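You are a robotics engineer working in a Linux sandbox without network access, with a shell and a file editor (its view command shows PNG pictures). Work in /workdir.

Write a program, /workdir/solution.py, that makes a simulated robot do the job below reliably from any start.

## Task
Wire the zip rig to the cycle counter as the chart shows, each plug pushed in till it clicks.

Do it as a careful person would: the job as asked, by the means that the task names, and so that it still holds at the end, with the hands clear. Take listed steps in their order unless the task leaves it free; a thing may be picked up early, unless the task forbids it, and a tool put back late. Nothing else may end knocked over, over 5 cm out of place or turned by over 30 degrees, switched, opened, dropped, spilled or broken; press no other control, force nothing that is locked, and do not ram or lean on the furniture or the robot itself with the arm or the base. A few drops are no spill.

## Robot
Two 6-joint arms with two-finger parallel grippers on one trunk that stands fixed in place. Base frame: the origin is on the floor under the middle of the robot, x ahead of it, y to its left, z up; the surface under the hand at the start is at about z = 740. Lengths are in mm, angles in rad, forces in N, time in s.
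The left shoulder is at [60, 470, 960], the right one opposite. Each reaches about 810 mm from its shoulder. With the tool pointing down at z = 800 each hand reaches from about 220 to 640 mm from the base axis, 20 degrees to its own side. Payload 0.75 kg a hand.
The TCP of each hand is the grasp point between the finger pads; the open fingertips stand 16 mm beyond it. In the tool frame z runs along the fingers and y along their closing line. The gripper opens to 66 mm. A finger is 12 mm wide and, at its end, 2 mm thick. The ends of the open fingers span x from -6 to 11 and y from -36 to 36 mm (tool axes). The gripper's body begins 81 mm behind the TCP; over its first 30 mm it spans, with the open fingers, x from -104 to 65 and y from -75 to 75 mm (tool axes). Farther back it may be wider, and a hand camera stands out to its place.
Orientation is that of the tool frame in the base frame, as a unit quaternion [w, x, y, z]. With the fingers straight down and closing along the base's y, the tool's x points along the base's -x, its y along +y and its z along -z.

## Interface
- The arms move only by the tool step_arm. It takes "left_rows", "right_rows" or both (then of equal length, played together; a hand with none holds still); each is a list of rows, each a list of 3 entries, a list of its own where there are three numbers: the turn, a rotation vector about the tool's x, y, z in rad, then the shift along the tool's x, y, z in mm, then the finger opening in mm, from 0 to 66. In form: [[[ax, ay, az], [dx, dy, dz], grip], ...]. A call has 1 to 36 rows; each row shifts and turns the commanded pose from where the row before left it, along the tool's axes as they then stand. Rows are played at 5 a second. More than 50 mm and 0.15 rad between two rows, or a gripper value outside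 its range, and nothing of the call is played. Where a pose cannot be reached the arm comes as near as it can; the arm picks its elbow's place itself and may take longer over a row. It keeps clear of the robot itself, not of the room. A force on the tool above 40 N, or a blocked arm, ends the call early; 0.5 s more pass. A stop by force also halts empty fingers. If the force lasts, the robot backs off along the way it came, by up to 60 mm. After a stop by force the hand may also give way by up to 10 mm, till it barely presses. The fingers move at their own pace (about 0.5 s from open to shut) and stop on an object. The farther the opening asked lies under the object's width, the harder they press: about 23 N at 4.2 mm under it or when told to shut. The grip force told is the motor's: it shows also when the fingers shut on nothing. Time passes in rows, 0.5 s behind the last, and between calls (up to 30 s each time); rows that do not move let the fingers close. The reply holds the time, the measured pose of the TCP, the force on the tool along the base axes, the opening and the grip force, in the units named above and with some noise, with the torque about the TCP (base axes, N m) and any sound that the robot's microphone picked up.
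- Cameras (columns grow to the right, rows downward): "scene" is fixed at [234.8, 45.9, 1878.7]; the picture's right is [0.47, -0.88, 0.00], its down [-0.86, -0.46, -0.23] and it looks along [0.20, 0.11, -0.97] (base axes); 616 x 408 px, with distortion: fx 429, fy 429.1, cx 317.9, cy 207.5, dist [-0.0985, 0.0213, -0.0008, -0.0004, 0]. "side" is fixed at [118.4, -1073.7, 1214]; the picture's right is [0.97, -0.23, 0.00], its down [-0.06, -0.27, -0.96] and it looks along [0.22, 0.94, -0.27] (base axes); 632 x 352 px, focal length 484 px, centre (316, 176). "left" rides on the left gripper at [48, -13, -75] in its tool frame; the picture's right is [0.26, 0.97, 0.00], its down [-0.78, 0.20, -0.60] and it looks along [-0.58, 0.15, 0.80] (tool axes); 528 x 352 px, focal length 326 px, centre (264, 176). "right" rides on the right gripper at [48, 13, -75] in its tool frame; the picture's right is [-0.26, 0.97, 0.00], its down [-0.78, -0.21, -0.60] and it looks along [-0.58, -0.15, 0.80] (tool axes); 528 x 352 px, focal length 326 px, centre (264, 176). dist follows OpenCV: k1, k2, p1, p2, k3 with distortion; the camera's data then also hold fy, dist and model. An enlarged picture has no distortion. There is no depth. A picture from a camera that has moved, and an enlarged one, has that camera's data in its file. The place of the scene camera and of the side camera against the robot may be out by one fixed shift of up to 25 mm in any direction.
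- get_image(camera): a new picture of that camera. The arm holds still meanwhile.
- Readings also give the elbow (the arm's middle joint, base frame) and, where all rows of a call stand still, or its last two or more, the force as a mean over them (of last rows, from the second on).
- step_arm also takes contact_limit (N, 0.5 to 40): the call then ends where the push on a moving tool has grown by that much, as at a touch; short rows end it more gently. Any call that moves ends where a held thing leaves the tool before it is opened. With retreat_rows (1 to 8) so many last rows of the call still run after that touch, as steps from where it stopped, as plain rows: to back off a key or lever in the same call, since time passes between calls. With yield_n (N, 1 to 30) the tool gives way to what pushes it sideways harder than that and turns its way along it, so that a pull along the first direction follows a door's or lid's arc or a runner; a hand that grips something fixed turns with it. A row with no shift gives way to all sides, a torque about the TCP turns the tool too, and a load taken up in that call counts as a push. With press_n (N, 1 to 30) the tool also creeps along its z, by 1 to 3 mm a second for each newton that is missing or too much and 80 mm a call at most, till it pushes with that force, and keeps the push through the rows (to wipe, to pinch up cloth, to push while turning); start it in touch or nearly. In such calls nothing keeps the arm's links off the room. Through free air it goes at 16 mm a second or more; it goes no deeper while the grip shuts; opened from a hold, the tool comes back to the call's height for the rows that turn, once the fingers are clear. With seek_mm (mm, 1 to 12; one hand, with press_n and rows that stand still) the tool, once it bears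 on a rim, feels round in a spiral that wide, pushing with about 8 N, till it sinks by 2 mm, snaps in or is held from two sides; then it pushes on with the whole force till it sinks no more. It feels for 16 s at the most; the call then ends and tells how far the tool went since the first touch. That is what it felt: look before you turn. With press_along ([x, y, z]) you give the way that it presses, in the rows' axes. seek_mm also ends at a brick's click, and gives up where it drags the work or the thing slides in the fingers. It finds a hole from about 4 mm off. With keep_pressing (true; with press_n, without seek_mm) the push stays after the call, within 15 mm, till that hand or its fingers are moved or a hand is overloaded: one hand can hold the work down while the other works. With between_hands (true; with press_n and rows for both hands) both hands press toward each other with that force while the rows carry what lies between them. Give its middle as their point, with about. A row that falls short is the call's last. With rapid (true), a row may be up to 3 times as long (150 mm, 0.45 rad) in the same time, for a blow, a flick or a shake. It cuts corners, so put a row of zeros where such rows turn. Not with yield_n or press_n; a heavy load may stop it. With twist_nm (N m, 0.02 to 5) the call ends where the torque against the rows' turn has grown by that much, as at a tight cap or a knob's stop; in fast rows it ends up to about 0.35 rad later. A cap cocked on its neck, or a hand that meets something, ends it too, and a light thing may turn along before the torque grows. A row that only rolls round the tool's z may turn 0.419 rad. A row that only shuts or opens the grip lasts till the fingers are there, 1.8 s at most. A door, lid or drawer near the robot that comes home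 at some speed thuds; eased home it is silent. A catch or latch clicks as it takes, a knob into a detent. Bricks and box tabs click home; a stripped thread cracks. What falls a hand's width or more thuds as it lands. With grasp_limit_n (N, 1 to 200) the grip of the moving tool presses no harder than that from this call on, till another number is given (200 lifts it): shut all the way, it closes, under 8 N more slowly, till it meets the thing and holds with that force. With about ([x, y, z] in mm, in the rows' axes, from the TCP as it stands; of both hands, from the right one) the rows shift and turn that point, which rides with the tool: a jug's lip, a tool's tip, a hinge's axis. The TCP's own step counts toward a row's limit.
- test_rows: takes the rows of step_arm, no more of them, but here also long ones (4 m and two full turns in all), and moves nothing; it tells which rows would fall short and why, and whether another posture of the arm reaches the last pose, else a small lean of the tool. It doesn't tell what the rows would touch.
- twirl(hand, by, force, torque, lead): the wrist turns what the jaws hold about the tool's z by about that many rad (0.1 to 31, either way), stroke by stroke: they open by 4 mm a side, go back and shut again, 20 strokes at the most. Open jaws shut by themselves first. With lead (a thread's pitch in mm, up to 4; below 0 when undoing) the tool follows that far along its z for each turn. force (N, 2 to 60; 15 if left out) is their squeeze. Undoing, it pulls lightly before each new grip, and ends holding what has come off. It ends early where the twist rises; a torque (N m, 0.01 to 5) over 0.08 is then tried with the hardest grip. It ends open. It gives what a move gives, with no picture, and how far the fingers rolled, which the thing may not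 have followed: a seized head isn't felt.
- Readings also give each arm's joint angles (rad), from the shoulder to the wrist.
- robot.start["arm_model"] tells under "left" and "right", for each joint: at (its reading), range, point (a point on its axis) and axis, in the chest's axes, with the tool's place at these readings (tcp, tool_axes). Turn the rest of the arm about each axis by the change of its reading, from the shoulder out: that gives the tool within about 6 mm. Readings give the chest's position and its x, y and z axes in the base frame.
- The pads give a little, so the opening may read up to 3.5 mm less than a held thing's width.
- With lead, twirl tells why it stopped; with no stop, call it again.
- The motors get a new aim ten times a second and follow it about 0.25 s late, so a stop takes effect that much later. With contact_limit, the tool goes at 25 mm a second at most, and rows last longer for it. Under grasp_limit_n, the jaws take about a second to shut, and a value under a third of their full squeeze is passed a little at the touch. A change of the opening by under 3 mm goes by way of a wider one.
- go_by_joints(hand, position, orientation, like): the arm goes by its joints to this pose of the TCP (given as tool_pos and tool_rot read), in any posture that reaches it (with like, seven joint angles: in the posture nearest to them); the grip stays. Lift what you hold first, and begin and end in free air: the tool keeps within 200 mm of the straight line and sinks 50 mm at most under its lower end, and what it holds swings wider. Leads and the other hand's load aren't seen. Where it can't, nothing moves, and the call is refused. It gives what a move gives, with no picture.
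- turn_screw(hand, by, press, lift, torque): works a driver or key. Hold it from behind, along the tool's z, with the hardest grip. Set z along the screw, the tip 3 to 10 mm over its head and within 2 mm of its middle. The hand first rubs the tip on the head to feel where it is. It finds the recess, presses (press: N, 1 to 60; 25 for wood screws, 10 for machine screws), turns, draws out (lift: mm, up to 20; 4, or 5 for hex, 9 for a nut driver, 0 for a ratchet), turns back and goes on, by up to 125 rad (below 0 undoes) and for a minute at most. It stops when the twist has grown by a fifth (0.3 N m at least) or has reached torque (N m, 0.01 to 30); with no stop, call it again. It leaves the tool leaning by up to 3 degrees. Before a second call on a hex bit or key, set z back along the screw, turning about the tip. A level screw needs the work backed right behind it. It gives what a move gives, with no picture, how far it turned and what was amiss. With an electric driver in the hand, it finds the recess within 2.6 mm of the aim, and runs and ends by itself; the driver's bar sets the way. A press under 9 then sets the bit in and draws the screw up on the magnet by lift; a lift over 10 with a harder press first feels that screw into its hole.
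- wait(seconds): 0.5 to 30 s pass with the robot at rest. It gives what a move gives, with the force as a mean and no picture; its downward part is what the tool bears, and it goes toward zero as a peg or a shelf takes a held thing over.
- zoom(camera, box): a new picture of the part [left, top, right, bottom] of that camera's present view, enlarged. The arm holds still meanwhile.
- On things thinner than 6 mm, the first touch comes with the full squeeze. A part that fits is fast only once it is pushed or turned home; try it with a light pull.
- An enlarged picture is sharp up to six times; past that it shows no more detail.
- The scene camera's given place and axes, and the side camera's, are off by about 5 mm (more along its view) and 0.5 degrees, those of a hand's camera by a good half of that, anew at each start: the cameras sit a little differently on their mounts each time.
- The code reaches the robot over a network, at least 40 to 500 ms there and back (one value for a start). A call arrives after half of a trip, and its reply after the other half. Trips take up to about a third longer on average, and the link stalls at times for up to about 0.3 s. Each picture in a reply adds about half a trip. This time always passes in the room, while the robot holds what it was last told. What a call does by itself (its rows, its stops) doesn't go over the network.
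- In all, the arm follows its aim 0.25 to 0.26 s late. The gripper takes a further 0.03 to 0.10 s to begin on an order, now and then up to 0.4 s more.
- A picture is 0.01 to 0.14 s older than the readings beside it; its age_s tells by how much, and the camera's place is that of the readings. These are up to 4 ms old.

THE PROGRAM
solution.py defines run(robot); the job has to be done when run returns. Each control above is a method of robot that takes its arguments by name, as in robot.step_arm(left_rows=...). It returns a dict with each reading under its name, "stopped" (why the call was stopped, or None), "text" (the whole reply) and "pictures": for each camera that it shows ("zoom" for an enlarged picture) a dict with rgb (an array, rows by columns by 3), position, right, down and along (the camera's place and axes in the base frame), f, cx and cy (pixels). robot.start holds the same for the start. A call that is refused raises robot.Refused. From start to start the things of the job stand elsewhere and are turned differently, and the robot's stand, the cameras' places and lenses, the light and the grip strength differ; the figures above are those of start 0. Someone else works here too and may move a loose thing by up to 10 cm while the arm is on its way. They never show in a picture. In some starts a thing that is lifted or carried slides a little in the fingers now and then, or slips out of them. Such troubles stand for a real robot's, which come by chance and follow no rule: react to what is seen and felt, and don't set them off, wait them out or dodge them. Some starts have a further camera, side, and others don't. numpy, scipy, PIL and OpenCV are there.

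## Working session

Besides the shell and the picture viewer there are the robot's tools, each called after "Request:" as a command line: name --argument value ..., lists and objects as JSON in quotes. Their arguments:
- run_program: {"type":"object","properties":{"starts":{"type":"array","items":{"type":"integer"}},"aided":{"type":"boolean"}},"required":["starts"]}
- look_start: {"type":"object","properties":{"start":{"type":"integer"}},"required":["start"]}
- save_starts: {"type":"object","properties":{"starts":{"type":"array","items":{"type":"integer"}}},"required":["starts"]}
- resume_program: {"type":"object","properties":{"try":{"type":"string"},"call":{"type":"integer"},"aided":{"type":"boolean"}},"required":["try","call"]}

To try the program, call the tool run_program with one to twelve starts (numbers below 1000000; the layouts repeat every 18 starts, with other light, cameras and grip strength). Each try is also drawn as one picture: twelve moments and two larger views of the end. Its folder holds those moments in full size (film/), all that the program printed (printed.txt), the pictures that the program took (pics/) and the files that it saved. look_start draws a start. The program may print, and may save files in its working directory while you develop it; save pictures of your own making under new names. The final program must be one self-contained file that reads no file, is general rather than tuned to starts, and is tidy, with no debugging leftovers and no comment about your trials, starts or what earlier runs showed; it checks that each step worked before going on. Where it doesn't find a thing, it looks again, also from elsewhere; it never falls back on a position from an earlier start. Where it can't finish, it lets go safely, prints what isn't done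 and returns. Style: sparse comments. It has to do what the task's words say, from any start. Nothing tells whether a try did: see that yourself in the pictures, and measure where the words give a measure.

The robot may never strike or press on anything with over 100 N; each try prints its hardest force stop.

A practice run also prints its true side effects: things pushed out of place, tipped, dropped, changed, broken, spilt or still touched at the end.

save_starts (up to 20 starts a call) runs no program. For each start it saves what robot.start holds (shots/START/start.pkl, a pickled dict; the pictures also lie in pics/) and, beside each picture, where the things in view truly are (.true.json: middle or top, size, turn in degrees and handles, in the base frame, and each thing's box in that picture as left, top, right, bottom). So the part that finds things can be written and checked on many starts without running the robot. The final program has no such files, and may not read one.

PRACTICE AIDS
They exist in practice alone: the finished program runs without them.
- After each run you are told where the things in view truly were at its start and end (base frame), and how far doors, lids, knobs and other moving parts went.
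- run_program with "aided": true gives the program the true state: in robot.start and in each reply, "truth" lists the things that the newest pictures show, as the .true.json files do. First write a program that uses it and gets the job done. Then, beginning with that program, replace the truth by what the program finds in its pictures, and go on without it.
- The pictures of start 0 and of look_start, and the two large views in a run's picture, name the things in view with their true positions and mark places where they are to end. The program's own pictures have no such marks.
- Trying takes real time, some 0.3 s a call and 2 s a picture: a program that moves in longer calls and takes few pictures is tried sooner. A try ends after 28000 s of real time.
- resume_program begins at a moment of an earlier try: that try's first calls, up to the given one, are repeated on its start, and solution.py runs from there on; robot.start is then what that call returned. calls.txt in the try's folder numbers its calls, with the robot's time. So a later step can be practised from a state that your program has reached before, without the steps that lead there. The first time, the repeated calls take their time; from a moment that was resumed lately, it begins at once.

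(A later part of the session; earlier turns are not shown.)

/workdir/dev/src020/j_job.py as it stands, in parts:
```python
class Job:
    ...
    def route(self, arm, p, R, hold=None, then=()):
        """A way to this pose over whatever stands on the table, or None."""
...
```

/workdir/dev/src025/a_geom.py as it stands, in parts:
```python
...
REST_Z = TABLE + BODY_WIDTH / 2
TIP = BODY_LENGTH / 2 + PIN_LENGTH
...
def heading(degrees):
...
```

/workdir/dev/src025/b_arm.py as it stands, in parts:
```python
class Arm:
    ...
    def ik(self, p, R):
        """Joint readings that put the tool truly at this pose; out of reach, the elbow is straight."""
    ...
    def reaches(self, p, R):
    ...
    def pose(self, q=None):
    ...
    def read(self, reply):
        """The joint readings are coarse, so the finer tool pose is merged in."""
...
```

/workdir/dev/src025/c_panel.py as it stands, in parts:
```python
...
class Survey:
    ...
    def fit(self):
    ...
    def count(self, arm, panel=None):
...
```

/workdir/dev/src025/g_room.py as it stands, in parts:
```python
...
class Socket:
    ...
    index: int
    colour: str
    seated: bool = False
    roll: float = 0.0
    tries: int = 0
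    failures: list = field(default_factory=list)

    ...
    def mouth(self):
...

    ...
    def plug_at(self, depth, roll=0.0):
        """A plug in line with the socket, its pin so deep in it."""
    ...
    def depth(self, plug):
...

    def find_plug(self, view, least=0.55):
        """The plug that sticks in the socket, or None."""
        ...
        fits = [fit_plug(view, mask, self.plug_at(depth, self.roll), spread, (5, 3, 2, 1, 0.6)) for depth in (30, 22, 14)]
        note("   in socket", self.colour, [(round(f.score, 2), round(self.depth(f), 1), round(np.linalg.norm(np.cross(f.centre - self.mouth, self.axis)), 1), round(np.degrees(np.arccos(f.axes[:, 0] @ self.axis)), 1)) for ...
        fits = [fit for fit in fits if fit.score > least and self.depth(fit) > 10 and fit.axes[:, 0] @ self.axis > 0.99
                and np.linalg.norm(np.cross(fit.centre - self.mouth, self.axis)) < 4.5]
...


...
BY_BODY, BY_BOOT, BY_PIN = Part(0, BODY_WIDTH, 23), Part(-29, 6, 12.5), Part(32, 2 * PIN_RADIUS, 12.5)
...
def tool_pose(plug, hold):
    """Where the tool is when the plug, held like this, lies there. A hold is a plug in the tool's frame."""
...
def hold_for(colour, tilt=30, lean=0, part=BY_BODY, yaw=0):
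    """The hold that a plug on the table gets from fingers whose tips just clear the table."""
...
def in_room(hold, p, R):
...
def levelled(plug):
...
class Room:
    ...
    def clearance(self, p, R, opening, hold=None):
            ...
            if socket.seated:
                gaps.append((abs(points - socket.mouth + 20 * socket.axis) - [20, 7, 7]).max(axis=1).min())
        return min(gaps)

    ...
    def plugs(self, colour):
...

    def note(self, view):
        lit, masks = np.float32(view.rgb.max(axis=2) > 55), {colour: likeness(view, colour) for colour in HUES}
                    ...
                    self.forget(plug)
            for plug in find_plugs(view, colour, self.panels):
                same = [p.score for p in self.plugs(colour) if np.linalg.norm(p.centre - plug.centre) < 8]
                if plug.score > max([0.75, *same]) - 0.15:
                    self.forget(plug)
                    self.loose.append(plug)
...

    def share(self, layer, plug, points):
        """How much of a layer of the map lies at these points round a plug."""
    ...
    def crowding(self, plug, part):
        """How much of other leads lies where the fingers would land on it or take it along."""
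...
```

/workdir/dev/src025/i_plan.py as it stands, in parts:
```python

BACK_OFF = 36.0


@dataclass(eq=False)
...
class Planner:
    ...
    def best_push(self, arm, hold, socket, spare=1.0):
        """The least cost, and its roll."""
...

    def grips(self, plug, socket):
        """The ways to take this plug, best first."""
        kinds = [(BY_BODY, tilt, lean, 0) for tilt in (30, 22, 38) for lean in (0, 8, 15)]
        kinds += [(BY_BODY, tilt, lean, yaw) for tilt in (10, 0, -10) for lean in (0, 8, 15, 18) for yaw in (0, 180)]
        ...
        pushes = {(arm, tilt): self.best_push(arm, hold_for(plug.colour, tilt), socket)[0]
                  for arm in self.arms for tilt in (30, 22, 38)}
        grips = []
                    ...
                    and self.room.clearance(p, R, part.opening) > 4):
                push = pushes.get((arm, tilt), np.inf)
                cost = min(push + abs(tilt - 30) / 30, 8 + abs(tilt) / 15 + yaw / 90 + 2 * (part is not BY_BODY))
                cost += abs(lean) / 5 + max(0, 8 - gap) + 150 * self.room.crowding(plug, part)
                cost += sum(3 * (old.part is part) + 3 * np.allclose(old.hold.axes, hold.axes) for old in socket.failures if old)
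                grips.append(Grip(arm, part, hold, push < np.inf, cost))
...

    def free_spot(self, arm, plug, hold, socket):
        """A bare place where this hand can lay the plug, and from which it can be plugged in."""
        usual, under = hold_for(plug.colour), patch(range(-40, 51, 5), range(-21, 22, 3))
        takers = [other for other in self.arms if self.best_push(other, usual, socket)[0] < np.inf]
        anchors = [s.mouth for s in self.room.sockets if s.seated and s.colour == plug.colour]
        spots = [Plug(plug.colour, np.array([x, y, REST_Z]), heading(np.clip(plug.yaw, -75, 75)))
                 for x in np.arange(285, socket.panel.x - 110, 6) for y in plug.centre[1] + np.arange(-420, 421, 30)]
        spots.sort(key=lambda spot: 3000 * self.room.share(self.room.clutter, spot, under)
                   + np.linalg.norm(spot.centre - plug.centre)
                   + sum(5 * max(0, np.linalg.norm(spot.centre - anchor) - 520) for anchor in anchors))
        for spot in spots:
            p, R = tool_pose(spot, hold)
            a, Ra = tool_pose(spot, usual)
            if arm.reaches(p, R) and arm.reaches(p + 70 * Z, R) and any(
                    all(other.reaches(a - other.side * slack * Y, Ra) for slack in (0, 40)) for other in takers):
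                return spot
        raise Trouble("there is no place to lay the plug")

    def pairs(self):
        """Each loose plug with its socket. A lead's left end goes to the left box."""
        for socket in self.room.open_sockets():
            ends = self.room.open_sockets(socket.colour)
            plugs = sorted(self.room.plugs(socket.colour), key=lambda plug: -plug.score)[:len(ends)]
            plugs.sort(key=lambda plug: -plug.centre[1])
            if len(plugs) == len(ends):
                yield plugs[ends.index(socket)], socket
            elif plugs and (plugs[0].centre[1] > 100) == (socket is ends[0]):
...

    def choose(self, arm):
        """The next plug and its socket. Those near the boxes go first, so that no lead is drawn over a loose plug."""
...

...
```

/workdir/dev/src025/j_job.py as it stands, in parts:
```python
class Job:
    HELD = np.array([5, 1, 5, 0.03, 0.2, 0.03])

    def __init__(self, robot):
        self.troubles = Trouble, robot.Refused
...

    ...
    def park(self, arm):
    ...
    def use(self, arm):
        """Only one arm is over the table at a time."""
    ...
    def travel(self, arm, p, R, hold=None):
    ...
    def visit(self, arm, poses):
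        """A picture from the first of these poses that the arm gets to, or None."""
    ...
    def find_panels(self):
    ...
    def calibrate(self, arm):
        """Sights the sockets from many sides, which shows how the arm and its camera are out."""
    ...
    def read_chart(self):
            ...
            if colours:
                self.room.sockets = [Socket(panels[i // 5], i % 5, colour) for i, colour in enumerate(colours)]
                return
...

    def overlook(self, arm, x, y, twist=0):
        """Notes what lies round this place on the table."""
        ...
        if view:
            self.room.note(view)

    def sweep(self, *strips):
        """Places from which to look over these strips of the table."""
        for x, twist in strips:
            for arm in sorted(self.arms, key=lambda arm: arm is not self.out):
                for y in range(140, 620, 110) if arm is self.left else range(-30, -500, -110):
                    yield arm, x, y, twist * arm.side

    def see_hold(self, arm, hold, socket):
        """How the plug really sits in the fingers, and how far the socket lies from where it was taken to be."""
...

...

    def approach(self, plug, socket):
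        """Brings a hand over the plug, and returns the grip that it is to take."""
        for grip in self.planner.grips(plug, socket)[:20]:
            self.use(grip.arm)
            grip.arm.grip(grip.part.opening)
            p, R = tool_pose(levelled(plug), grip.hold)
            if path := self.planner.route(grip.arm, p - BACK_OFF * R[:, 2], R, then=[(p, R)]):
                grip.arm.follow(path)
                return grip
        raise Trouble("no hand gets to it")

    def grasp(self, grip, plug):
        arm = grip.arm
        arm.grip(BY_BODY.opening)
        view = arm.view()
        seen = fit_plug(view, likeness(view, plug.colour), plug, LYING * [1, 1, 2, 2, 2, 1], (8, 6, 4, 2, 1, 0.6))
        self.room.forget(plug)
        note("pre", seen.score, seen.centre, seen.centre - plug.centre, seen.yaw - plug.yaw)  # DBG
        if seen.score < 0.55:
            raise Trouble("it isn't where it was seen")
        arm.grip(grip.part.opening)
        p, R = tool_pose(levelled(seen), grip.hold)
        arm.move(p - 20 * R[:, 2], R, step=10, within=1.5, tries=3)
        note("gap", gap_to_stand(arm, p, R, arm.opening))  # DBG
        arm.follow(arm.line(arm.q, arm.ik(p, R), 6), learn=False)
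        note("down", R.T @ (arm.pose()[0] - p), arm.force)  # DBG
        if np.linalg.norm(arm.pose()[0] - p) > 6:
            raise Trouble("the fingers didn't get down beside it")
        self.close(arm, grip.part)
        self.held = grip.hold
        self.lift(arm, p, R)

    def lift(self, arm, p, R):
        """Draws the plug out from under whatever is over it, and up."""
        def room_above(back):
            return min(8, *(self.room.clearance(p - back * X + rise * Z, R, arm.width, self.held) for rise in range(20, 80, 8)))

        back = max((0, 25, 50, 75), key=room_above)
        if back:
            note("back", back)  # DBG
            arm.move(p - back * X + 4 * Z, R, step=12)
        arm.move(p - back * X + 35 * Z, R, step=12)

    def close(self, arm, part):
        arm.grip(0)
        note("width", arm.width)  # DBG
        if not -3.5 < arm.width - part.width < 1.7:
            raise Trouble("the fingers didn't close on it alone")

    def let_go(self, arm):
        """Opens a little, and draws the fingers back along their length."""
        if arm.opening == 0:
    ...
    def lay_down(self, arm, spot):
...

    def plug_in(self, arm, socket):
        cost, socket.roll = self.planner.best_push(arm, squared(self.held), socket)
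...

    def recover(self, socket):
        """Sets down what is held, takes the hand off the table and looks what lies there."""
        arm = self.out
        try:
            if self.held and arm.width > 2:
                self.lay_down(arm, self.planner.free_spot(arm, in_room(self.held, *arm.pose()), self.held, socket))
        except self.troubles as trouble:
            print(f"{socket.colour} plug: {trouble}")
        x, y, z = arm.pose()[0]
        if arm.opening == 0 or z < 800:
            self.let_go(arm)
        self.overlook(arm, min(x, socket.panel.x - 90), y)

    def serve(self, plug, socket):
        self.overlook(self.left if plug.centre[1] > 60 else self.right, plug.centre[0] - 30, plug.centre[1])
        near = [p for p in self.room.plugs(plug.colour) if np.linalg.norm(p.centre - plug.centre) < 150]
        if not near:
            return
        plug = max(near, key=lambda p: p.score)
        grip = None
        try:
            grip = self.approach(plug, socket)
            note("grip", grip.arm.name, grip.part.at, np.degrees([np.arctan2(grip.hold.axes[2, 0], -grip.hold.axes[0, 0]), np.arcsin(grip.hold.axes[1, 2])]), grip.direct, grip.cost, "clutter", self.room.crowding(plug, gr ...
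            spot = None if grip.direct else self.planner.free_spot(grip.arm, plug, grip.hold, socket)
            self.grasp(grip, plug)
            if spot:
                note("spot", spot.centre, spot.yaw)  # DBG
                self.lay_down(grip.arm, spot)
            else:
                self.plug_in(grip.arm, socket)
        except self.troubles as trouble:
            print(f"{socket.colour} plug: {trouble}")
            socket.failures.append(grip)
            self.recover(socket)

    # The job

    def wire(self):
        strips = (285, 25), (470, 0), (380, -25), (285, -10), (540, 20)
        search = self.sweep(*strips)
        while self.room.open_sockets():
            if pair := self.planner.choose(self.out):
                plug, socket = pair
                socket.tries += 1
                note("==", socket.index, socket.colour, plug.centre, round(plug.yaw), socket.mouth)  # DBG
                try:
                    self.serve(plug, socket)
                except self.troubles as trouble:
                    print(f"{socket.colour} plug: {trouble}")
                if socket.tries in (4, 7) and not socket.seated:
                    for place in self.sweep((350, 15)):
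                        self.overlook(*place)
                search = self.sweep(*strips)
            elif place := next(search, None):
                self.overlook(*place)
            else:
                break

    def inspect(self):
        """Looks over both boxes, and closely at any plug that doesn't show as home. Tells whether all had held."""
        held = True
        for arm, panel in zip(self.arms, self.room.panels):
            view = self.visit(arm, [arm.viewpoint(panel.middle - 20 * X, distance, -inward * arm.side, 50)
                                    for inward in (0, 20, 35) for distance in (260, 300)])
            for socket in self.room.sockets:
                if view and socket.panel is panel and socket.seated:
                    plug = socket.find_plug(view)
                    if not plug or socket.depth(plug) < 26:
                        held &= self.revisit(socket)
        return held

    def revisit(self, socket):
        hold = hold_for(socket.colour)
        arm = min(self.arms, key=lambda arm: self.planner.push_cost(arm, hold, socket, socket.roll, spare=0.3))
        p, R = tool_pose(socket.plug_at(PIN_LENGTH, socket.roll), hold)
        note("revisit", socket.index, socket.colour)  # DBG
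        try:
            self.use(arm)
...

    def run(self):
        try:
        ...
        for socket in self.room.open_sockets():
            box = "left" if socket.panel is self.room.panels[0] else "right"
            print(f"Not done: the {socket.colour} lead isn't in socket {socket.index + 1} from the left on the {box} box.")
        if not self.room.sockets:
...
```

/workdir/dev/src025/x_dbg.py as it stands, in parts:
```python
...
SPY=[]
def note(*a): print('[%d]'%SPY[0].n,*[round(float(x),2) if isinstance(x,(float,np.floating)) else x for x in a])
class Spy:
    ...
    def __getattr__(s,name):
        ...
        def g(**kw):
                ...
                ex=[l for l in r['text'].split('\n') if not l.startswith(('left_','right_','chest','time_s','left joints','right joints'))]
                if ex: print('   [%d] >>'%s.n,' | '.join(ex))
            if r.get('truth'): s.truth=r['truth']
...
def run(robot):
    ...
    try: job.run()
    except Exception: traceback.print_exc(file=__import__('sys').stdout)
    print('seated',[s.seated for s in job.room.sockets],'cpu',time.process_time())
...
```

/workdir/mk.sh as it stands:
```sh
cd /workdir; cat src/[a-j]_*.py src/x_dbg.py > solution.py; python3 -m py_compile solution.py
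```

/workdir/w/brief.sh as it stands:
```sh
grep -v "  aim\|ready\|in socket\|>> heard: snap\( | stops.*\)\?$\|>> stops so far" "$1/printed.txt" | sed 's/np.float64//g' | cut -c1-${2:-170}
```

```bash
cd /workdir && python3 - <<'EOF'
import re
def sub(path, old, new):
    s=open(path).read()
    assert s.count(old)==1,(path,old[:60],s.count(old))
    open(path,'w').write(s.replace(old,new))

g='src/g_room.py'
sub(g,'''    colour: str
    seated: bool = False
    roll: float = 0.0
    tries: int = 0
''','''    side: int
    colour: str
    seated: bool = False
    roll: float = 0.0
    push: "Push" = None
    tries: int = 0
''')
sub(g,'''    def find_plug(self, view, least=0.55):''','''    def winding(self, plug):
        """How far a plug must turn to point into the socket without looping its lead, which trails inward."""
        return self.side * ((self.side * plug.yaw + 135) % 360 - 135)

    def find_plug(self, view):''')
sub(g,'''        note("   in socket", self.colour, [(round(f.score, 2), round(self.depth(f), 1), round(np.linalg.norm(np.cross(f.centre - self.mouth, self.axis)), 1), round(np.degrees(np.arccos(f.axes[:, 0] @ self.axis)), 1)) for f in fits])  # DBG
        fits = [fit for fit in fits if fit.score > least and''','''        note("   in socket", self.colour, ["%.2f/%.1f" % (f.score, self.depth(f)) for f in fits])  # DBG
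        fits = [fit for fit in fits if fit.score > 0.55 and''')
sub(g,'''points - socket.mouth + 20 * socket.axis) - [20, 7, 7])''','''points - socket.mouth + 30 * socket.axis) - [30, 7, 7])''')
sub(g,'''    def note(self, view):''','''    def note(self, view, least):''')
sub(g,'''            for plug in find_plugs(view, colour, self.panels):
                same = [p.score for p in self.plugs(colour) if np.linalg.norm(p.centre - plug.centre) < 8]
                if plug.score > max([0.75, *same]) - 0.15:
''','''            for plug in find_plugs(view, colour, self.panels, least):
                if all(plug.score > p.score - 0.15 for p in self.plugs(colour) if np.linalg.norm(p.centre - plug.centre) < 8):
''')
open(g,'a').write('''
    def overlaid(self, plug):
        """Whether another lead lies across the plug's front half, so that it would be lifted along."""
        return self.share(self.others[plug.colour], plug, patch(range(10, 50, 2), (-2, 0, 2))) > 0.06
''')

p='src/i_plan.py'
sub(p,'''    def grips(self, plug, socket):''','''    def turns_well(self, arm, hold, socket, plug, goal):
        """Whether the wrist, carrying the plug to the goal, turns it the way that doesn't loop its lead."""
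        halfway = np.mean([arm.ik(*tool_pose(place, hold)) for place in (plug, goal)], axis=0)
        meant = heading((socket.winding(plug) + socket.winding(goal)) / 2)
        return in_room(hold, *arm.pose(halfway)).axes[:, 0] @ meant[:, 0] > 0

    def grips(self, plug, socket):''')
sub(p,'''        kinds = [(BY_BODY, tilt, lean, 0) for tilt in (30, 22, 38) for lean in (0, 8, 15)]''','''        kinds = [(BY_BODY, tilt, lean, 0) for tilt in TILTS for lean in (0, 8, 15)]''')
sub(p,'''                  for arm in self.arms for tilt in (30, 22, 38)}''','''                  for arm in self.arms for tilt in TILTS}''')
sub(p,'''                push = pushes.get((arm, tilt), np.inf)
''','''                push = pushes.get((arm, tilt), np.inf)
                if push < np.inf and not self.turns_well(arm, hold, socket, levelled(plug), socket.plug_at(0)):
                    push = np.inf
''')
sub(p,'''BACK_OFF = 36.0
''','''BACK_OFF = 36.0
TILTS = 30, 22, 38
''')
s=open(p).read()
a=s.index('    def free_spot');b=s.index('    def pairs')
s=s[:a]+'''    def free_spot(self, arm, plug, hold, socket):
        """A bare place where this hand can lay the plug, and from which it can be plugged in; or None."""
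        takers = [(other, usual) for other in self.arms for usual in (hold_for(plug.colour, tilt) for tilt in TILTS)
                  if self.best_push(other, usual, socket)[0] < np.inf]
        anchors = [s.mouth for s in self.room.sockets if s.seated and s.colour == plug.colour]
        axes = heading(socket.side * np.clip(socket.side * socket.winding(plug), 40, 75))
        under = patch(range(-40, 51, 5), range(-21, 22, 3))
        spots = [Plug(plug.colour, np.array([x, y, REST_Z]), axes)
                 for x in np.arange(285, socket.panel.x - 110, 6) for y in plug.centre[1] + np.arange(-420, 421, 30)]
        spots.sort(key=lambda spot: 3000 * self.room.share(self.room.clutter, spot, under)
                   + np.linalg.norm(spot.centre - plug.centre)
                   + sum(5 * max(0, np.linalg.norm(spot.centre - anchor) - 520) for anchor in anchors))

        def taken_from(spot, taker, usual):
            p, R = tool_pose(spot, usual)
            return (all(taker.reaches(p - taker.side * slack * Y, R) for slack in (0, 40))
                    and self.turns_well(taker, usual, socket, spot, socket.plug_at(0)))

        for spot in spots:
            p, R = tool_pose(spot, hold)
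            if (arm.reaches(p, R) and arm.reaches(p + 70 * Z, R) and self.turns_well(arm, hold, socket, plug, spot)
                    and any(taken_from(spot, *taker) for taker in takers)):
                return spot
        return None

'''+s[b:]
a=s.index('    def choose')
s=s[:a]+'''    def buries(self, plug, socket):
        """How many loose plugs of other leads this lead may come to lie on, once it hangs from this socket."""
        ys = [s.mouth[1] for s in self.room.sockets if s.colour == plug.colour and (s.seated or s is socket)]
        front = plug.centre[0] - 130 if len(ys) == 1 else 0
        spans = [other.centre[1] + other.axes[1, 0] * np.array([-25, TIP]) for other in self.room.loose
                 if other.colour != plug.colour and other.centre[0] > front]
        return sum(span.max() > min(ys) - 30 and span.min() < max(ys) + 30 for span in spans)

    def choose(self, arm):
        """The next plug and its socket. Those near the boxes go first, so that no lead is drawn over a loose plug."""
        def cost(pair):
            plug, socket = pair
            other_end = min(p.centre[0] for p in self.room.plugs(plug.colour))
            at_edge = other_end < min(245, plug.centre[0])  # moving this end might shove the other off the table
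            return (100 * len(socket.failures) + 150 * (socket.side != arm.side) + 350 * at_edge - plug.centre[0]
                    + 400 * self.buries(plug, socket) + 4500 * self.room.crowding(plug, BY_BODY))

        return min((pair for pair in self.pairs() if pair[1].tries < 10), key=cost, default=None)
'''
open(p,'w').write(s)
EOF
grep -n "pin_covered\|ring_offset" src/*.py
```

```text
src/d_plug.py:201:def pin_covered(view, plug):
src/d_plug.py:208:def ring_offset(view, mouth, axes, plug):
src/j_job.py:130:        offset = ring_offset(view, socket.mouth, socket.panel.axes, plug)
```

```bash
cd /workdir && sh w/brief.sh runs/025_start12 150 | sed -n 1,200p | grep -v "\] gap\|\] down\|\] roll\|\] width" | cut -c1-150; echo; sh w/brief.sh runs/025_start2 150 | grep -v "\] gap\|\] down\|\] roll\|\] width" | tail -30
```

```text
[44] sightings left 3 9
[71] sightings right 0 8
[74] chart right 0 20 True ['red', 'yellow', 'green', 'white', 'orange', 'yellow', 'white', 'red', 'orange', 'green']
[106] [('yellow', array([ 257.2, -153.1,  746.7]), -95, (1.0)), ('white', array([ 379.2, -187.8,  746.8]), -100, (1.0)), ('orange', array([ 414. , -27
[106] == 4 orange [447.8 374.  746.8] 87 [523.5 143.  780. ]
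[112] grip left 0 [38.  0.] True 1.39 clutter 0
[113] pre 1.0 [447.9 374.5 746.3] [-0.8  0.4 -0.6] 1.09
[116] back 25
[121] hold 0.87 [ 2.4  0.6 -0.7] [-0.1 -0.5  1.5] ring [-0.  -0.4 -0.5]
[143] == 3 white [399.9 458.8 746.8] 92 [523.6 188.  780. ]
[150] grip left 0 [30.  0.] True 1.06 clutter 0
[151] pre 0.95 [399.1 458.5 747.2] [-0.5 -0.5  0.3] 0.13
[158] hold 0.79 [ 1.2  0.7 -0.9] [ 0.3 -0.8 -0.1] ring [ 0.   0.2 -0.9]
[183] == 4 green [ 509.4 -317.6  746.8] -80 [ 523.7 -167.3  780. ]
[192] grip right 0 [30.  0.] True 1.14 clutter 0
[193] pre 0.9 [ 509.5 -316.3  747. ] [-0.5 -1.3  0. ] -0.02
[200] hold 0.97 [1.2 0.5 0.8] [ 0.3 -0.2 -1.4] ring [ 0.  -0.4 -0. ]
[226] == 2 red [ 462.2 -367.1  746.8] -88 [523.9 -77.3 780. ]
[233] grip right 0 [30.  0.] True 1.46 clutter 0
[234] pre 0.99 [ 461.6 -369.6  746.3] [-1.1 -2.2 -0.3] -0.49
[242] hold 0.8 [ 2.2  0.  -1.4] [-0.1 -0.4 -0.6] ring [ 0.  -0.6 -0.3]
[270] == 3 orange [ 398.3 -274.   746.9] -97 [ 523.8 -122.3  780. ]
[277] grip right 0 [30.  0.] True 1.3 clutter 0
[278] pre 1.0 [ 394.4 -283.5  747.7] [-0.8 -0.6  1. ] -0.46
[286] hold 0.94 [ 2.2  0.4 -1.1] [ 0.3 -0.9 -0.5] ring [ 0.  -0.4 -0.2]
[309] == 1 white [ 374.3 -242.7  746.8] -119 [523.9 -32.3 780. ]
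[316] grip right 0 [30.  0.] True 1.63 clutter 0
[317] pre 0.86 [ 372.9 -243.4  747.5] [-1.2 -0.6  0.6] 0.11
[324] hold 0.88 [ 1.7  0.9 -0.3] [ 0.2  0.2 -0.4] ring [ 0.  -0.6 -0.9]
[348] == 1 yellow [318.6 492.2 746.8] 85 [523.8 278.  780. ]
[358] grip left 0 [30.  0.] True 0.74 clutter 0
[359] pre 0.97 [317.5 492.2 746.4] [-1.3 -0.  -0.4] 1.37
[366] hold 0.84 [ 0.6  0.7 -1.5] [ 0.3 -1.3  0.6] ring [ 0.   0.1 -0.6]
[391] == 2 green [311.6 287.  747.2] 128 [523.7 233.  780. ]
[399] grip left 0 [30. -8.] True 2.5 clutter 0
[400] pre 1.0 [291.5 273.3 748.7] [-3.6  1.   1.7] -1.03
[408] hold 0.81 [-2.2  0.3  2.2] [-0.3 10.5  0.2] ring [ 0.  -0.1 -0.6]
green plug: it sits badly in the fingers
[412] laid [ 0.5 -0.3  1.4] 12.8 [-2.9  2.9  7.1]
   [417] >> heard: thud
[419] == 0 red [325.6 254.1 746.7] 24 [523.9 323.  780. ]
[425] grip left 0 [22.  0.] True 1.0 clutter 0
[426] pre 1.0 [326.4 254.2 745.9] [ 0.9  0.1 -0.8] -0.11
[433] hold 0.93 [-2.3  0.8 -1.1] [0.4 1.6 0.6] ring [ 0.   0.4 -1.2]
red plug: it isn't home
[528] == 0 yellow [521.5 277.5 747.1] 3 [524.   12.7 780. ]
yellow plug: no hand gets to it
[534] == 0 red [511.  332.3 747.1] 0 [523.9 323.  780. ]
[540] grip left 0 [22.  8.] True 10.32 clutter 0.03
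[541] pre 0.44 [524.8 336.4 749.7] [13.9  4.2  2.6] 3.67
red plug: it isn't where it was seen
[546] == 0 yellow [521.5 277.2 747.2] 2 [524.   12.7 780. ]
yellow plug: no hand gets to it
[552] == 2 green [284.  324.5 746.9] -158 [523.7 233.  780. ]
[555] == 2 green [485.1 340.3 747.3] -179 [523.7 233.  780. ]
[561] grip left 32 [0. 0.] False 10.0 clutter 0
[563] pre 0.91 [473.8 337.1 750.8] [-5.1 -3.   3.5] 353.67
[568] spot [411.  370.1 747. ] -75.0
[573] laid [-0.3  0.1  3.4] 4.7 [-2.3 -3.6  8.8]
[575] == 2 green [411.  370.1 747. ] -75 [523.7 233.  780. ]
[582] grip left 0 [22.  0.] True 4.26 clutter 0
[583] pre 0.68 [408.  348.3 746. ] [-1.5  0.7 -1. ] -1.39
[590] hold 0.7 [-1.1 -0.  -0.8] [1.4 1.4 1.5] ring [ 0.  -0.1 -0.9]
green plug: it isn't home
[651] == 0 yellow [520.  288.2 747.4] -1 [524.   12.7 780. ]
yellow plug: no hand gets to it
[659] == 0 red [515.6 334.  747. ] 3 [523.9 323.  780. ]
[665] grip left 0 [30.  8.] True 8.84 clutter 0
[666] pre 0.21 [515.4 335.9 747.9] [4.7 9.5 0.7] -0.34
red plug: it isn't where it was seen
[671] == 2 green [506.  245.2 747.1] 28 [523.7 233.  780. ]
[677] grip left 0 [38.  0.] True 7.69 clutter 0
[678] pre 0.71 [496.4 238.  746.5] [-6.4 -4.5 -0.6] 9.62
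green plug: stopped in row 5 (left hand): the force on the tool passed its limit at 40 N (the readings are from after the stop); the commanded pose is
[690] == 0 red [512.  334.4 747.2] 0 [523.9 323.  780. ]
[696] grip left -29 [15.  0.] False 11.0 clutter 0
[698] pre 0.39 [529.8 326.  750.6] [17.9 -0.3  3.3] -6.6
red plug: it isn't where it was seen
[735] == 0 yellow [519.8 277.2 747.4] 0 [524.   12.7 780. ]
yellow plug: no hand gets to it
[775] == 0 yellow [519.6 283.8 747.4] -2 [524.   12.7 780. ]
yellow plug: no hand gets to it
[783] == 2 green [506.7 245.3 747.1] 33 [523.7 233.  780. ]
[789] grip left -29 [15.  0.] False 25.7 clutter 0.1
[791] pre 0.7 [497.1 237.8 745.9] [-7.6 -6.  -1.1] 11.46
green plug: the fingers didn't get down beside it
[800] == 0 red [512.9 335.6 747.2] 1 [523.9 323.  780. ]
[806] grip left 0 [30.  8.] True 14.84 clutter 0
[807] pre 0.3 [510.8 334.8 747.1] [-1.2  8.4 -0.3] -2.04
red plug: it isn't where it was seen
[812] == 2 green [497.2 238.3 747. ] -134 [523.7 233.  780. ]
[818] grip left -29 [ 15. -12.] False 29.39 clutter 0.09
[820] pre 0.57 [505.4 244.9 748.1] [0.7 0.2 1.1] -3.71
green plug: the fingers didn't close on it alone
[862] == 0 yellow [516.7 286.4 747.4] 0 [524.   12.7 780. ]
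yellow plug: no hand gets to it
[870] == 0 red [516.4 333.5 747.4] 0 [523.9 323.  780. ]
[876] grip left 0 [22.  0.] True 16.0 clutter 0
[877] pre 0.35 [527.9 330.4 751.6] [16.4  3.8  4.3] 3.27
red plug: it isn't where it was seen
[882] == 2 green [503.5 241.6 746.8] -118 [523.7 233.  780. ]
green plug: no hand gets to it
[888] == 0 red [513.4 336.  747.2] 0 [523.9 323.  780. ]
[894] grip left -29 [ 15. -12.] False 16.4 clutter 0
[896] pre 0.16 [515.3 327.  747.7] [4.1 0.4 0.3] -6.24
red plug: it isn't where it was seen
[933] == 0 yellow [520.  275.4 747.3] 0 [524.   12.7 780. ]
yellow plug: no hand gets to it
[973] == 0 yellow [520.5 284.2 747.4] -1 [524.   12.7 780. ]
yellow plug: no hand gets to it
[981] == 2 green [503.5 241.3 746.9] -118 [523.7 233.  780. ]
green plug: no hand gets to it
[987] == 0 red [513.3 335.8 747.2] 1 [523.9 323.  780. ]
[993] grip left -29 [15.  0.] False 20.0 clutter 0
[995] pre 0.49 [529.9 327.2 750. ] [18.6  1.5  2.7] -3.0
red plug: it isn't where it was seen
[1000] == 2 green [503.4 241.6 746.8] -118 [523.7 233.  780. ]
green plug: no hand gets to it
[1006] == 0 red [512.9 335.7 747.2] 2 [523.9 323.  780. ]
[1012] grip left -29 [ 15. -18.] False 23.6 clutter 0
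[1014] pre 0.12 [521.6 319.3 748.5] [ 9.3 -6.5  1.1] -13.77
red plug: it isn't where it was seen
[1019] == 0 red [517.  324.6 747.4] -1 [523.9 323.  780. ]
[1025] grip left 0 [22.  8.] True 20.6 clutter 0
[1026] pre 0.23 [510.1 337.2 746.6] [-0.5  9.9 -0.6] 1.04
red plug: it isn't where it was seen
[1031] == 0 yellow [520.5 277.8 747.4] 1 [524.   12.7 780. ]
yellow plug: no hand gets to it
[1037] == 0 yellow [513.4 281.8 747.4] 0 [524.   12.7 780. ]
yellow plug: no hand gets to it
seated [False, True, False, True, True, False, True, True, True, True] cpu 58.767732374

yellow plug: there is no place to lay the plug
[441] == 1 yellow [229.9 481.4 746.7] 91 [521.5 375.3 780. ]
[447] grip left 32 [ 0. 24.] False 20.8 clutter 0
yellow plug: there is no place to lay the plug
[452] == 1 yellow [229.8 481.2 746.8] 91 [521.5 375.3 780. ]
[458] grip left 32 [15. 24.] False 24.8 clutter 0
yellow plug: there is no place to lay the plug
[496] == 1 yellow [228.3 482.4 746.6] 93 [521.5 375.3 780. ]
[504] grip left -29 [ 0. 30.] False 26.8 clutter 0.07
yellow plug: there is no place to lay the plug
[509] == 1 yellow [229.6 481.4 746.8] 92 [521.5 375.3 780. ]
[515] grip left 32 [ 0. 18.] False 28.6 clutter 0
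yellow plug: there is no place to lay the plug
[520] == 0 yellow [ 238.6 -163.9  746.7] -89 [518.4 110.5 780. ]
[530] grip left 0 [ 30. -15.] True 4.32 clutter 0
[531] pre 0.92 [ 239.7 -164.7  745.7] [ 1.7 -1.  -1.1] -0.03
[540] hold 0.89 [-2.1 -0.4  0.1] [-1.9  2.1 -0.9] ring [ 0.   0.1 -0.1]
[564] == 1 yellow [229.9 481.1 746.8] 91 [521.5 375.3 780. ]
[571] grip left 0 [-10.  15.] False 11.67 clutter 0
yellow plug: there is no place to lay the plug
[608] == 1 yellow [229.9 506.3 746.8] 75 [521.5 375.3 780. ]
[616] grip left 0 [-10.  18.] False 21.45 clutter 0.04
yellow plug: there is no place to lay the plug
[621] == 1 yellow [230.2 506.2 746.7] 75 [521.5 375.3 780. ]
[627] grip left 0 [180. -18.] False 31.55 clutter 0.08
yellow plug: there is no place to lay the plug
[632] == 1 yellow [229.7 505.8 746.8] 75 [521.5 375.3 780. ]
[638] grip left 0 [-170.  -15.] False 31.63 clutter 0.06
yellow plug: there is no place to lay the plug
seated [True, False, True, True, True, True, True, True, True, True] cpu 34.957755547
```

```bash
cd /workdir && python3 - <<'EOF'
def sub(path, old, new):
    s=open(path).read()
    assert s.count(old)==1,(path,old[:60],s.count(old))
    open(path,'w').write(s.replace(old,new))
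def between(path,a,b,new):
    s=open(path).read()
    i=s.index(a);j=s.index(b,i)
    open(path,'w').write(s[:i]+new+s[j:])
j='src/j_job.py'
sub(j,'''Socket(panels[i // 5], i % 5, colour) for i, colour in enumerate(colours)]''','''Socket(panels[i // 5], i % 5, 1 if i < 5 else -1, colour) for i, colour in enumerate(colours)]''')
sub(j,'''    def overlook(self, arm, x, y, twist=0):''','''    def overlook(self, arm, x, y, twist=0, least=0.6):''')
sub(j,'''self.room.note(view)''','''self.room.note(view, least)''')
between(j,'    def sweep','    def see_hold','''    def sweep(self, *strips):
        """Places from which to look over these strips of the table."""
        for x, shift, twist, least in strips:
            for arm in sorted(self.arms, key=lambda arm: arm is not self.out):
                for y in range(140, 620, 110) if arm is self.left else range(-30, -500, -110):
                    yield arm, x, y + shift, twist * arm.side, least

''')
sub(j,'''        offset = ring_offset(view, socket.mouth, socket.panel.axes, plug)
''','''        note("covered", pin_covered(view, plug))  # DBG
        if pin_covered(view, plug) > 0.35 and len(socket.failures) < 4:
            raise Trouble("a lead hangs over its pin")
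        offset = ring_offset(view, socket.mouth, socket.panel.axes, plug)
''')
between(j,'    def approach','    def grasp','''    def approach(self, plug, socket):
        """Brings a hand over the plug. Returns the grip that it is to take, and where the plug is laid if not in its socket."""
        for grip in self.planner.grips(plug, socket)[:20]:
            spot = None if grip.direct else self.planner.free_spot(grip.arm, levelled(plug), grip.hold, socket)
            if grip.direct or spot:
                self.use(grip.arm)
                grip.arm.grip(grip.part.opening)
                p, R = tool_pose(levelled(plug), grip.hold)
                if path := self.planner.route(grip.arm, p - BACK_OFF * R[:, 2], R, then=[(p, R)]):
                    grip.arm.follow(path)
                    return grip, spot
        raise Trouble("no hand gets to it")

''')
between(j,'    def grasp','    def let_go','''    def grasp(self, grip, plug):
        arm = grip.arm
        arm.grip(BY_BODY.opening)
        view = arm.view()
        seen = fit_plug(view, likeness(view, plug.colour), plug, LYING * [1, 1, 2, 2, 2, 1], (8, 6, 4, 2, 1, 0.6))
        self.room.forget(plug)
        note("pre", seen.score, seen.centre, seen.centre - plug.centre, seen.yaw - plug.yaw)  # DBG
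        if seen.score < min(0.55, plug.score - 0.1):
            raise Trouble("it isn't where it was seen")
        self.take(arm, *tool_pose(levelled(seen), grip.hold), grip.part)
        self.held = grip.hold
        return levelled(seen)

    def take(self, arm, p, R, part):
        arm.grip(part.opening)
        arm.move(p - 20 * R[:, 2], R, step=10, within=1.5, tries=3)
        note("gap", gap_to_stand(arm, p, R, arm.opening))  # DBG
        arm.follow(arm.line(arm.q, arm.ik(p, R), 6), learn=False)
        note("down", R.T @ (arm.pose()[0] - p), arm.force)  # DBG
        if np.linalg.norm(arm.pose()[0] - p) > 6:
            raise Trouble("the fingers didn't get down beside it")
        arm.grip(0)
        note("width", arm.width)  # DBG
        if not -3.5 < arm.width - part.width < 1.7:
            raise Trouble("the fingers didn't close on it alone")

    def lift(self, arm, plug, tangled):
        """Draws the plug out from under whatever is over it, and up."""
        p, R = tool_pose(plug, self.held)

        def room_above(back):
            return min(8, *(self.room.clearance(p - back * X + rise * Z, R, arm.width, self.held) for rise in range(20, 80, 8)))

        behind = p - 50 * plug.axes[:, 0] + Z
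        if (tangled and arm.reaches(behind, R) and gap_to_stand(arm, behind, R, arm.width) > 4
                and self.room.clearance(behind, R, arm.width, self.held) > 4):
            note("slide")  # DBG
            p = behind
            arm.move(p, R, step=10)
        back = max((0, 25, 50, 75), key=room_above)
        if back:
            note("back", back)  # DBG
            arm.move(p - back * X + 4 * Z, R, step=12)
        arm.move(p - back * X + 35 * Z, R, step=12)

''')
between(j,'    def plug_in','    def recover','''    def stand_off(self, arm, socket):
        """Brings the held plug before its socket, rolled as suits the arm."""
        for spare in (1, 0.6, 0.3):
            cost, socket.roll = self.planner.best_push(arm, self.held, socket, spare)
            if cost < np.inf:
                note("roll", socket.roll, cost, spare)  # DBG
                return self.travel(arm, *tool_pose(socket.plug_at(Push.STAND_OFF, socket.roll), self.held), self.held)
        raise Trouble("it sits badly in the fingers")

    def plug_in(self, arm, socket):
        self.held = squared(self.held)
        self.stand_off(arm, socket)
        for _ in range(2):
            self.held, offset = self.see_hold(arm, self.held, socket)
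            if self.planner.push_cost(arm, self.held, socket, socket.roll, spare=0.3) == np.inf:
                self.stand_off(arm, socket)
                self.held, offset = self.see_hold(arm, self.held, socket)
            socket.push = Push(arm, self.held, socket, offset)
            socket.push.line_up()
            if self.push_home(socket):
                return
        raise Trouble("it doesn't click in")

    def push_home(self, socket):
        """A plug is let go only once it has clicked. Otherwise it is drawn out again."""
        arm = socket.push.arm
        socket.seated = socket.push.drive()
        if socket.seated:
            self.let_go(arm)
            p, R = arm.pose()
            arm.move(p + 20 * Z, R)
        else:
            socket.push.withdraw()
        return socket.seated

''')
between(j,'    def recover','    # The job','''    def recover(self, socket):
        """Sets down what is held, takes the hand off the table and looks what lies there."""
        arm = self.out
        try:
            plug = self.held and arm.width > 2 and in_room(self.held, *arm.pose())
            in_socket = plug and socket.panel.depth(plug.centre + TIP * plug.axes[:, 0]) > 5
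            if plug and not in_socket and (spot := self.planner.free_spot(arm, plug, self.held, socket)):
                self.lay_down(arm, spot)
        except self.troubles as trouble:
            print(f"{socket.colour} plug: {trouble}")
        x, y, z = arm.pose()[0]
        if arm.opening == 0 or z < 800:
            self.let_go(arm)
        self.overlook(arm, min(x, socket.panel.x - 90), y)

    def serve(self, plug, socket):
        self.overlook(self.left if plug.centre[1] > 60 else self.right, plug.centre[0] - 30, plug.centre[1])
        near = [p for p in self.room.plugs(plug.colour) if np.linalg.norm(p.centre - plug.centre) < 150]
        if not near:
            return
        plug = max(near, key=lambda p: p.score)
        grip = None
        try:
            grip, spot = self.approach(plug, socket)
            note("grip", grip.arm.name, grip.part.at, np.degrees([np.arctan2(grip.hold.axes[2, 0], -grip.hold.axes[0, 0]), np.arcsin(grip.hold.axes[1, 2])]), grip.direct, grip.cost, "clutter", self.room.crowding(plug, grip.part), self.room.overlaid(plug))  # DBG
            tangled = self.room.overlaid(plug) or len(socket.failures) % 2
            self.lift(grip.arm, self.grasp(grip, plug), tangled)
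            if spot:
                note("spot", spot.centre, spot.yaw)  # DBG
                self.lay_down(grip.arm, spot)
            else:
                self.plug_in(grip.arm, socket)
        except self.troubles as trouble:
            print(f"{socket.colour} plug: {trouble}")
            socket.failures.append(grip)
            self.recover(socket)

''')
between(j,'    def wire','    def run(self)','''    def wire(self):
        search = self.sweep(*self.SEARCH)
        while self.room.open_sockets():
            if pair := self.planner.choose(self.out):
                plug, socket = pair
                socket.tries += 1
                note("==", socket.index, socket.colour, plug.centre, round(plug.yaw), socket.mouth)  # DBG
                try:
                    self.serve(plug, socket)
                except self.troubles as trouble:
                    print(f"{socket.colour} plug: {trouble}")
                if socket.seated:
                    search = self.sweep(*self.SEARCH)
                elif socket.tries in (4, 7):
                    for place in self.sweep((350, 0, 15, 0.6)):
                        self.overlook(*place)
            elif place := next(search, None):
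                self.overlook(*place)
            else:
                break

    def inspect(self):
        """Looks over both boxes, and closely at any socket that doesn't show as it should."""
        for arm, panel in zip(self.arms, self.room.panels):
            view = self.visit(arm, [arm.viewpoint(panel.middle - 20 * X, distance, -inward * arm.side, 50)
                                    for inward in (0, 20, 35) for distance in (260, 300)])
            for socket in self.room.sockets:
                if view and socket.panel is panel and socket.push:
                    plug = socket.find_plug(view)
                    if not (socket.seated and plug and socket.depth(plug) > 26.5):
                        try:
                            self.revisit(socket)
                        except self.troubles as trouble:
                            print(f"{socket.colour} plug: {trouble}")
                            self.recover(socket)

    def revisit(self, socket):
        """A plug that sticks in its socket but isn't home is taken and pushed again."""
        push, arm = socket.push, socket.push.arm
        p, R = push.pose(PIN_LENGTH)
        note("revisit", socket.index, socket.colour)  # DBG
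        self.use(arm)
        arm.grip(BY_BODY.opening)
        self.travel(arm, p - BACK_OFF * R[:, 2], R)
        plug = socket.find_plug(arm.view())
        socket.seated = bool(plug) and socket.depth(plug) > (26.5 if socket.seated else 28)
        if plug and not socket.seated:
            self.take(arm, *push.pose(socket.depth(plug)), BY_BODY)
            self.held = push.hold
            if not self.push_home(socket):
                self.plug_in(arm, socket)

    def work(self):
        for arm in (self.right, self.left):
            self.park(arm)
        self.find_panels()
        for arm in self.arms:
            self.calibrate(arm)
        self.read_chart()
        for place in self.sweep((285, 0, 0, 0.6)):
            self.overlook(*place)
        note([(p.colour, p.centre.round().tolist(), round(p.yaw), round(p.score, 2)) for p in self.room.loose], self.survey.panels)  # DBG
        for _ in range(3):
            self.wire()
            self.inspect()
            if not self.room.open_sockets():
                break

''')
sub(j,'''    HELD = np.array([5, 1, 5, 0.03, 0.2, 0.03])
''','''    HELD = np.array([5, 1, 5, 0.03, 0.2, 0.03])
    SEARCH = (285, 55, 0, 0.6), (470, 0, 0, 0.6), (380, 30, -25, 0.55), (285, -20, 10, 0.45), (450, 55, 20, 0.45), (540, 0, 0, 0.5)
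''')
sub(j,'''            box = "left" if socket.panel is self.room.panels[0] else "right"
''','''            box = "left" if socket.side > 0 else "right"
''')
x='src/x_dbg.py'
sub(x,'''def note(*a): print('[%d]'%SPY[0].n,*[round(float(x),2) if isinstance(x,(float,np.floating)) else x for x in a])''','''import builtins
LOGF=open('log.txt','w')
def note(*a): builtins.print('[%d]'%SPY[0].n,*[round(float(x),2) if isinstance(x,(float,np.floating)) else x for x in a],file=LOGF,flush=True)
def print(*a,**k): builtins.print('[%d]'%SPY[0].n,*[str(x)[:110] for x in a]);note('!!',*a)''')
sub(x,'''if ex: print('   [%d] >>'%s.n,' | '.join(ex))''','''if ex: note('  >>',' | '.join(ex))''')
sub(x,'''    except Exception: traceback.print_exc(file=__import__('sys').stdout)''','''    except Exception: builtins.print(traceback.format_exc());note(traceback.format_exc())''')
EOF
sed -i 's#printed.txt#log.txt#' w/brief.sh; sed -i 's/>> stops so far/>> stops so far\\|\\] gap\\|\\] down\\|\\] roll\\|\\] width\\|covered 0.0/' w/brief.sh; cat w/brief.sh; sh mk.sh; python3 -m pyflakes solution.py 2>&1 | head
```

```text
grep -v "  aim\|ready\|in socket\|>> heard: snap\( | stops.*\)\?$\|>> stops so far\|\] gap\|\] down\|\] roll\|\] width\|covered 0.0" "$1/log.txt" | sed 's/np.float64//g' | cut -c1-${2:-170}
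python3.13: No module named pyflakes
```

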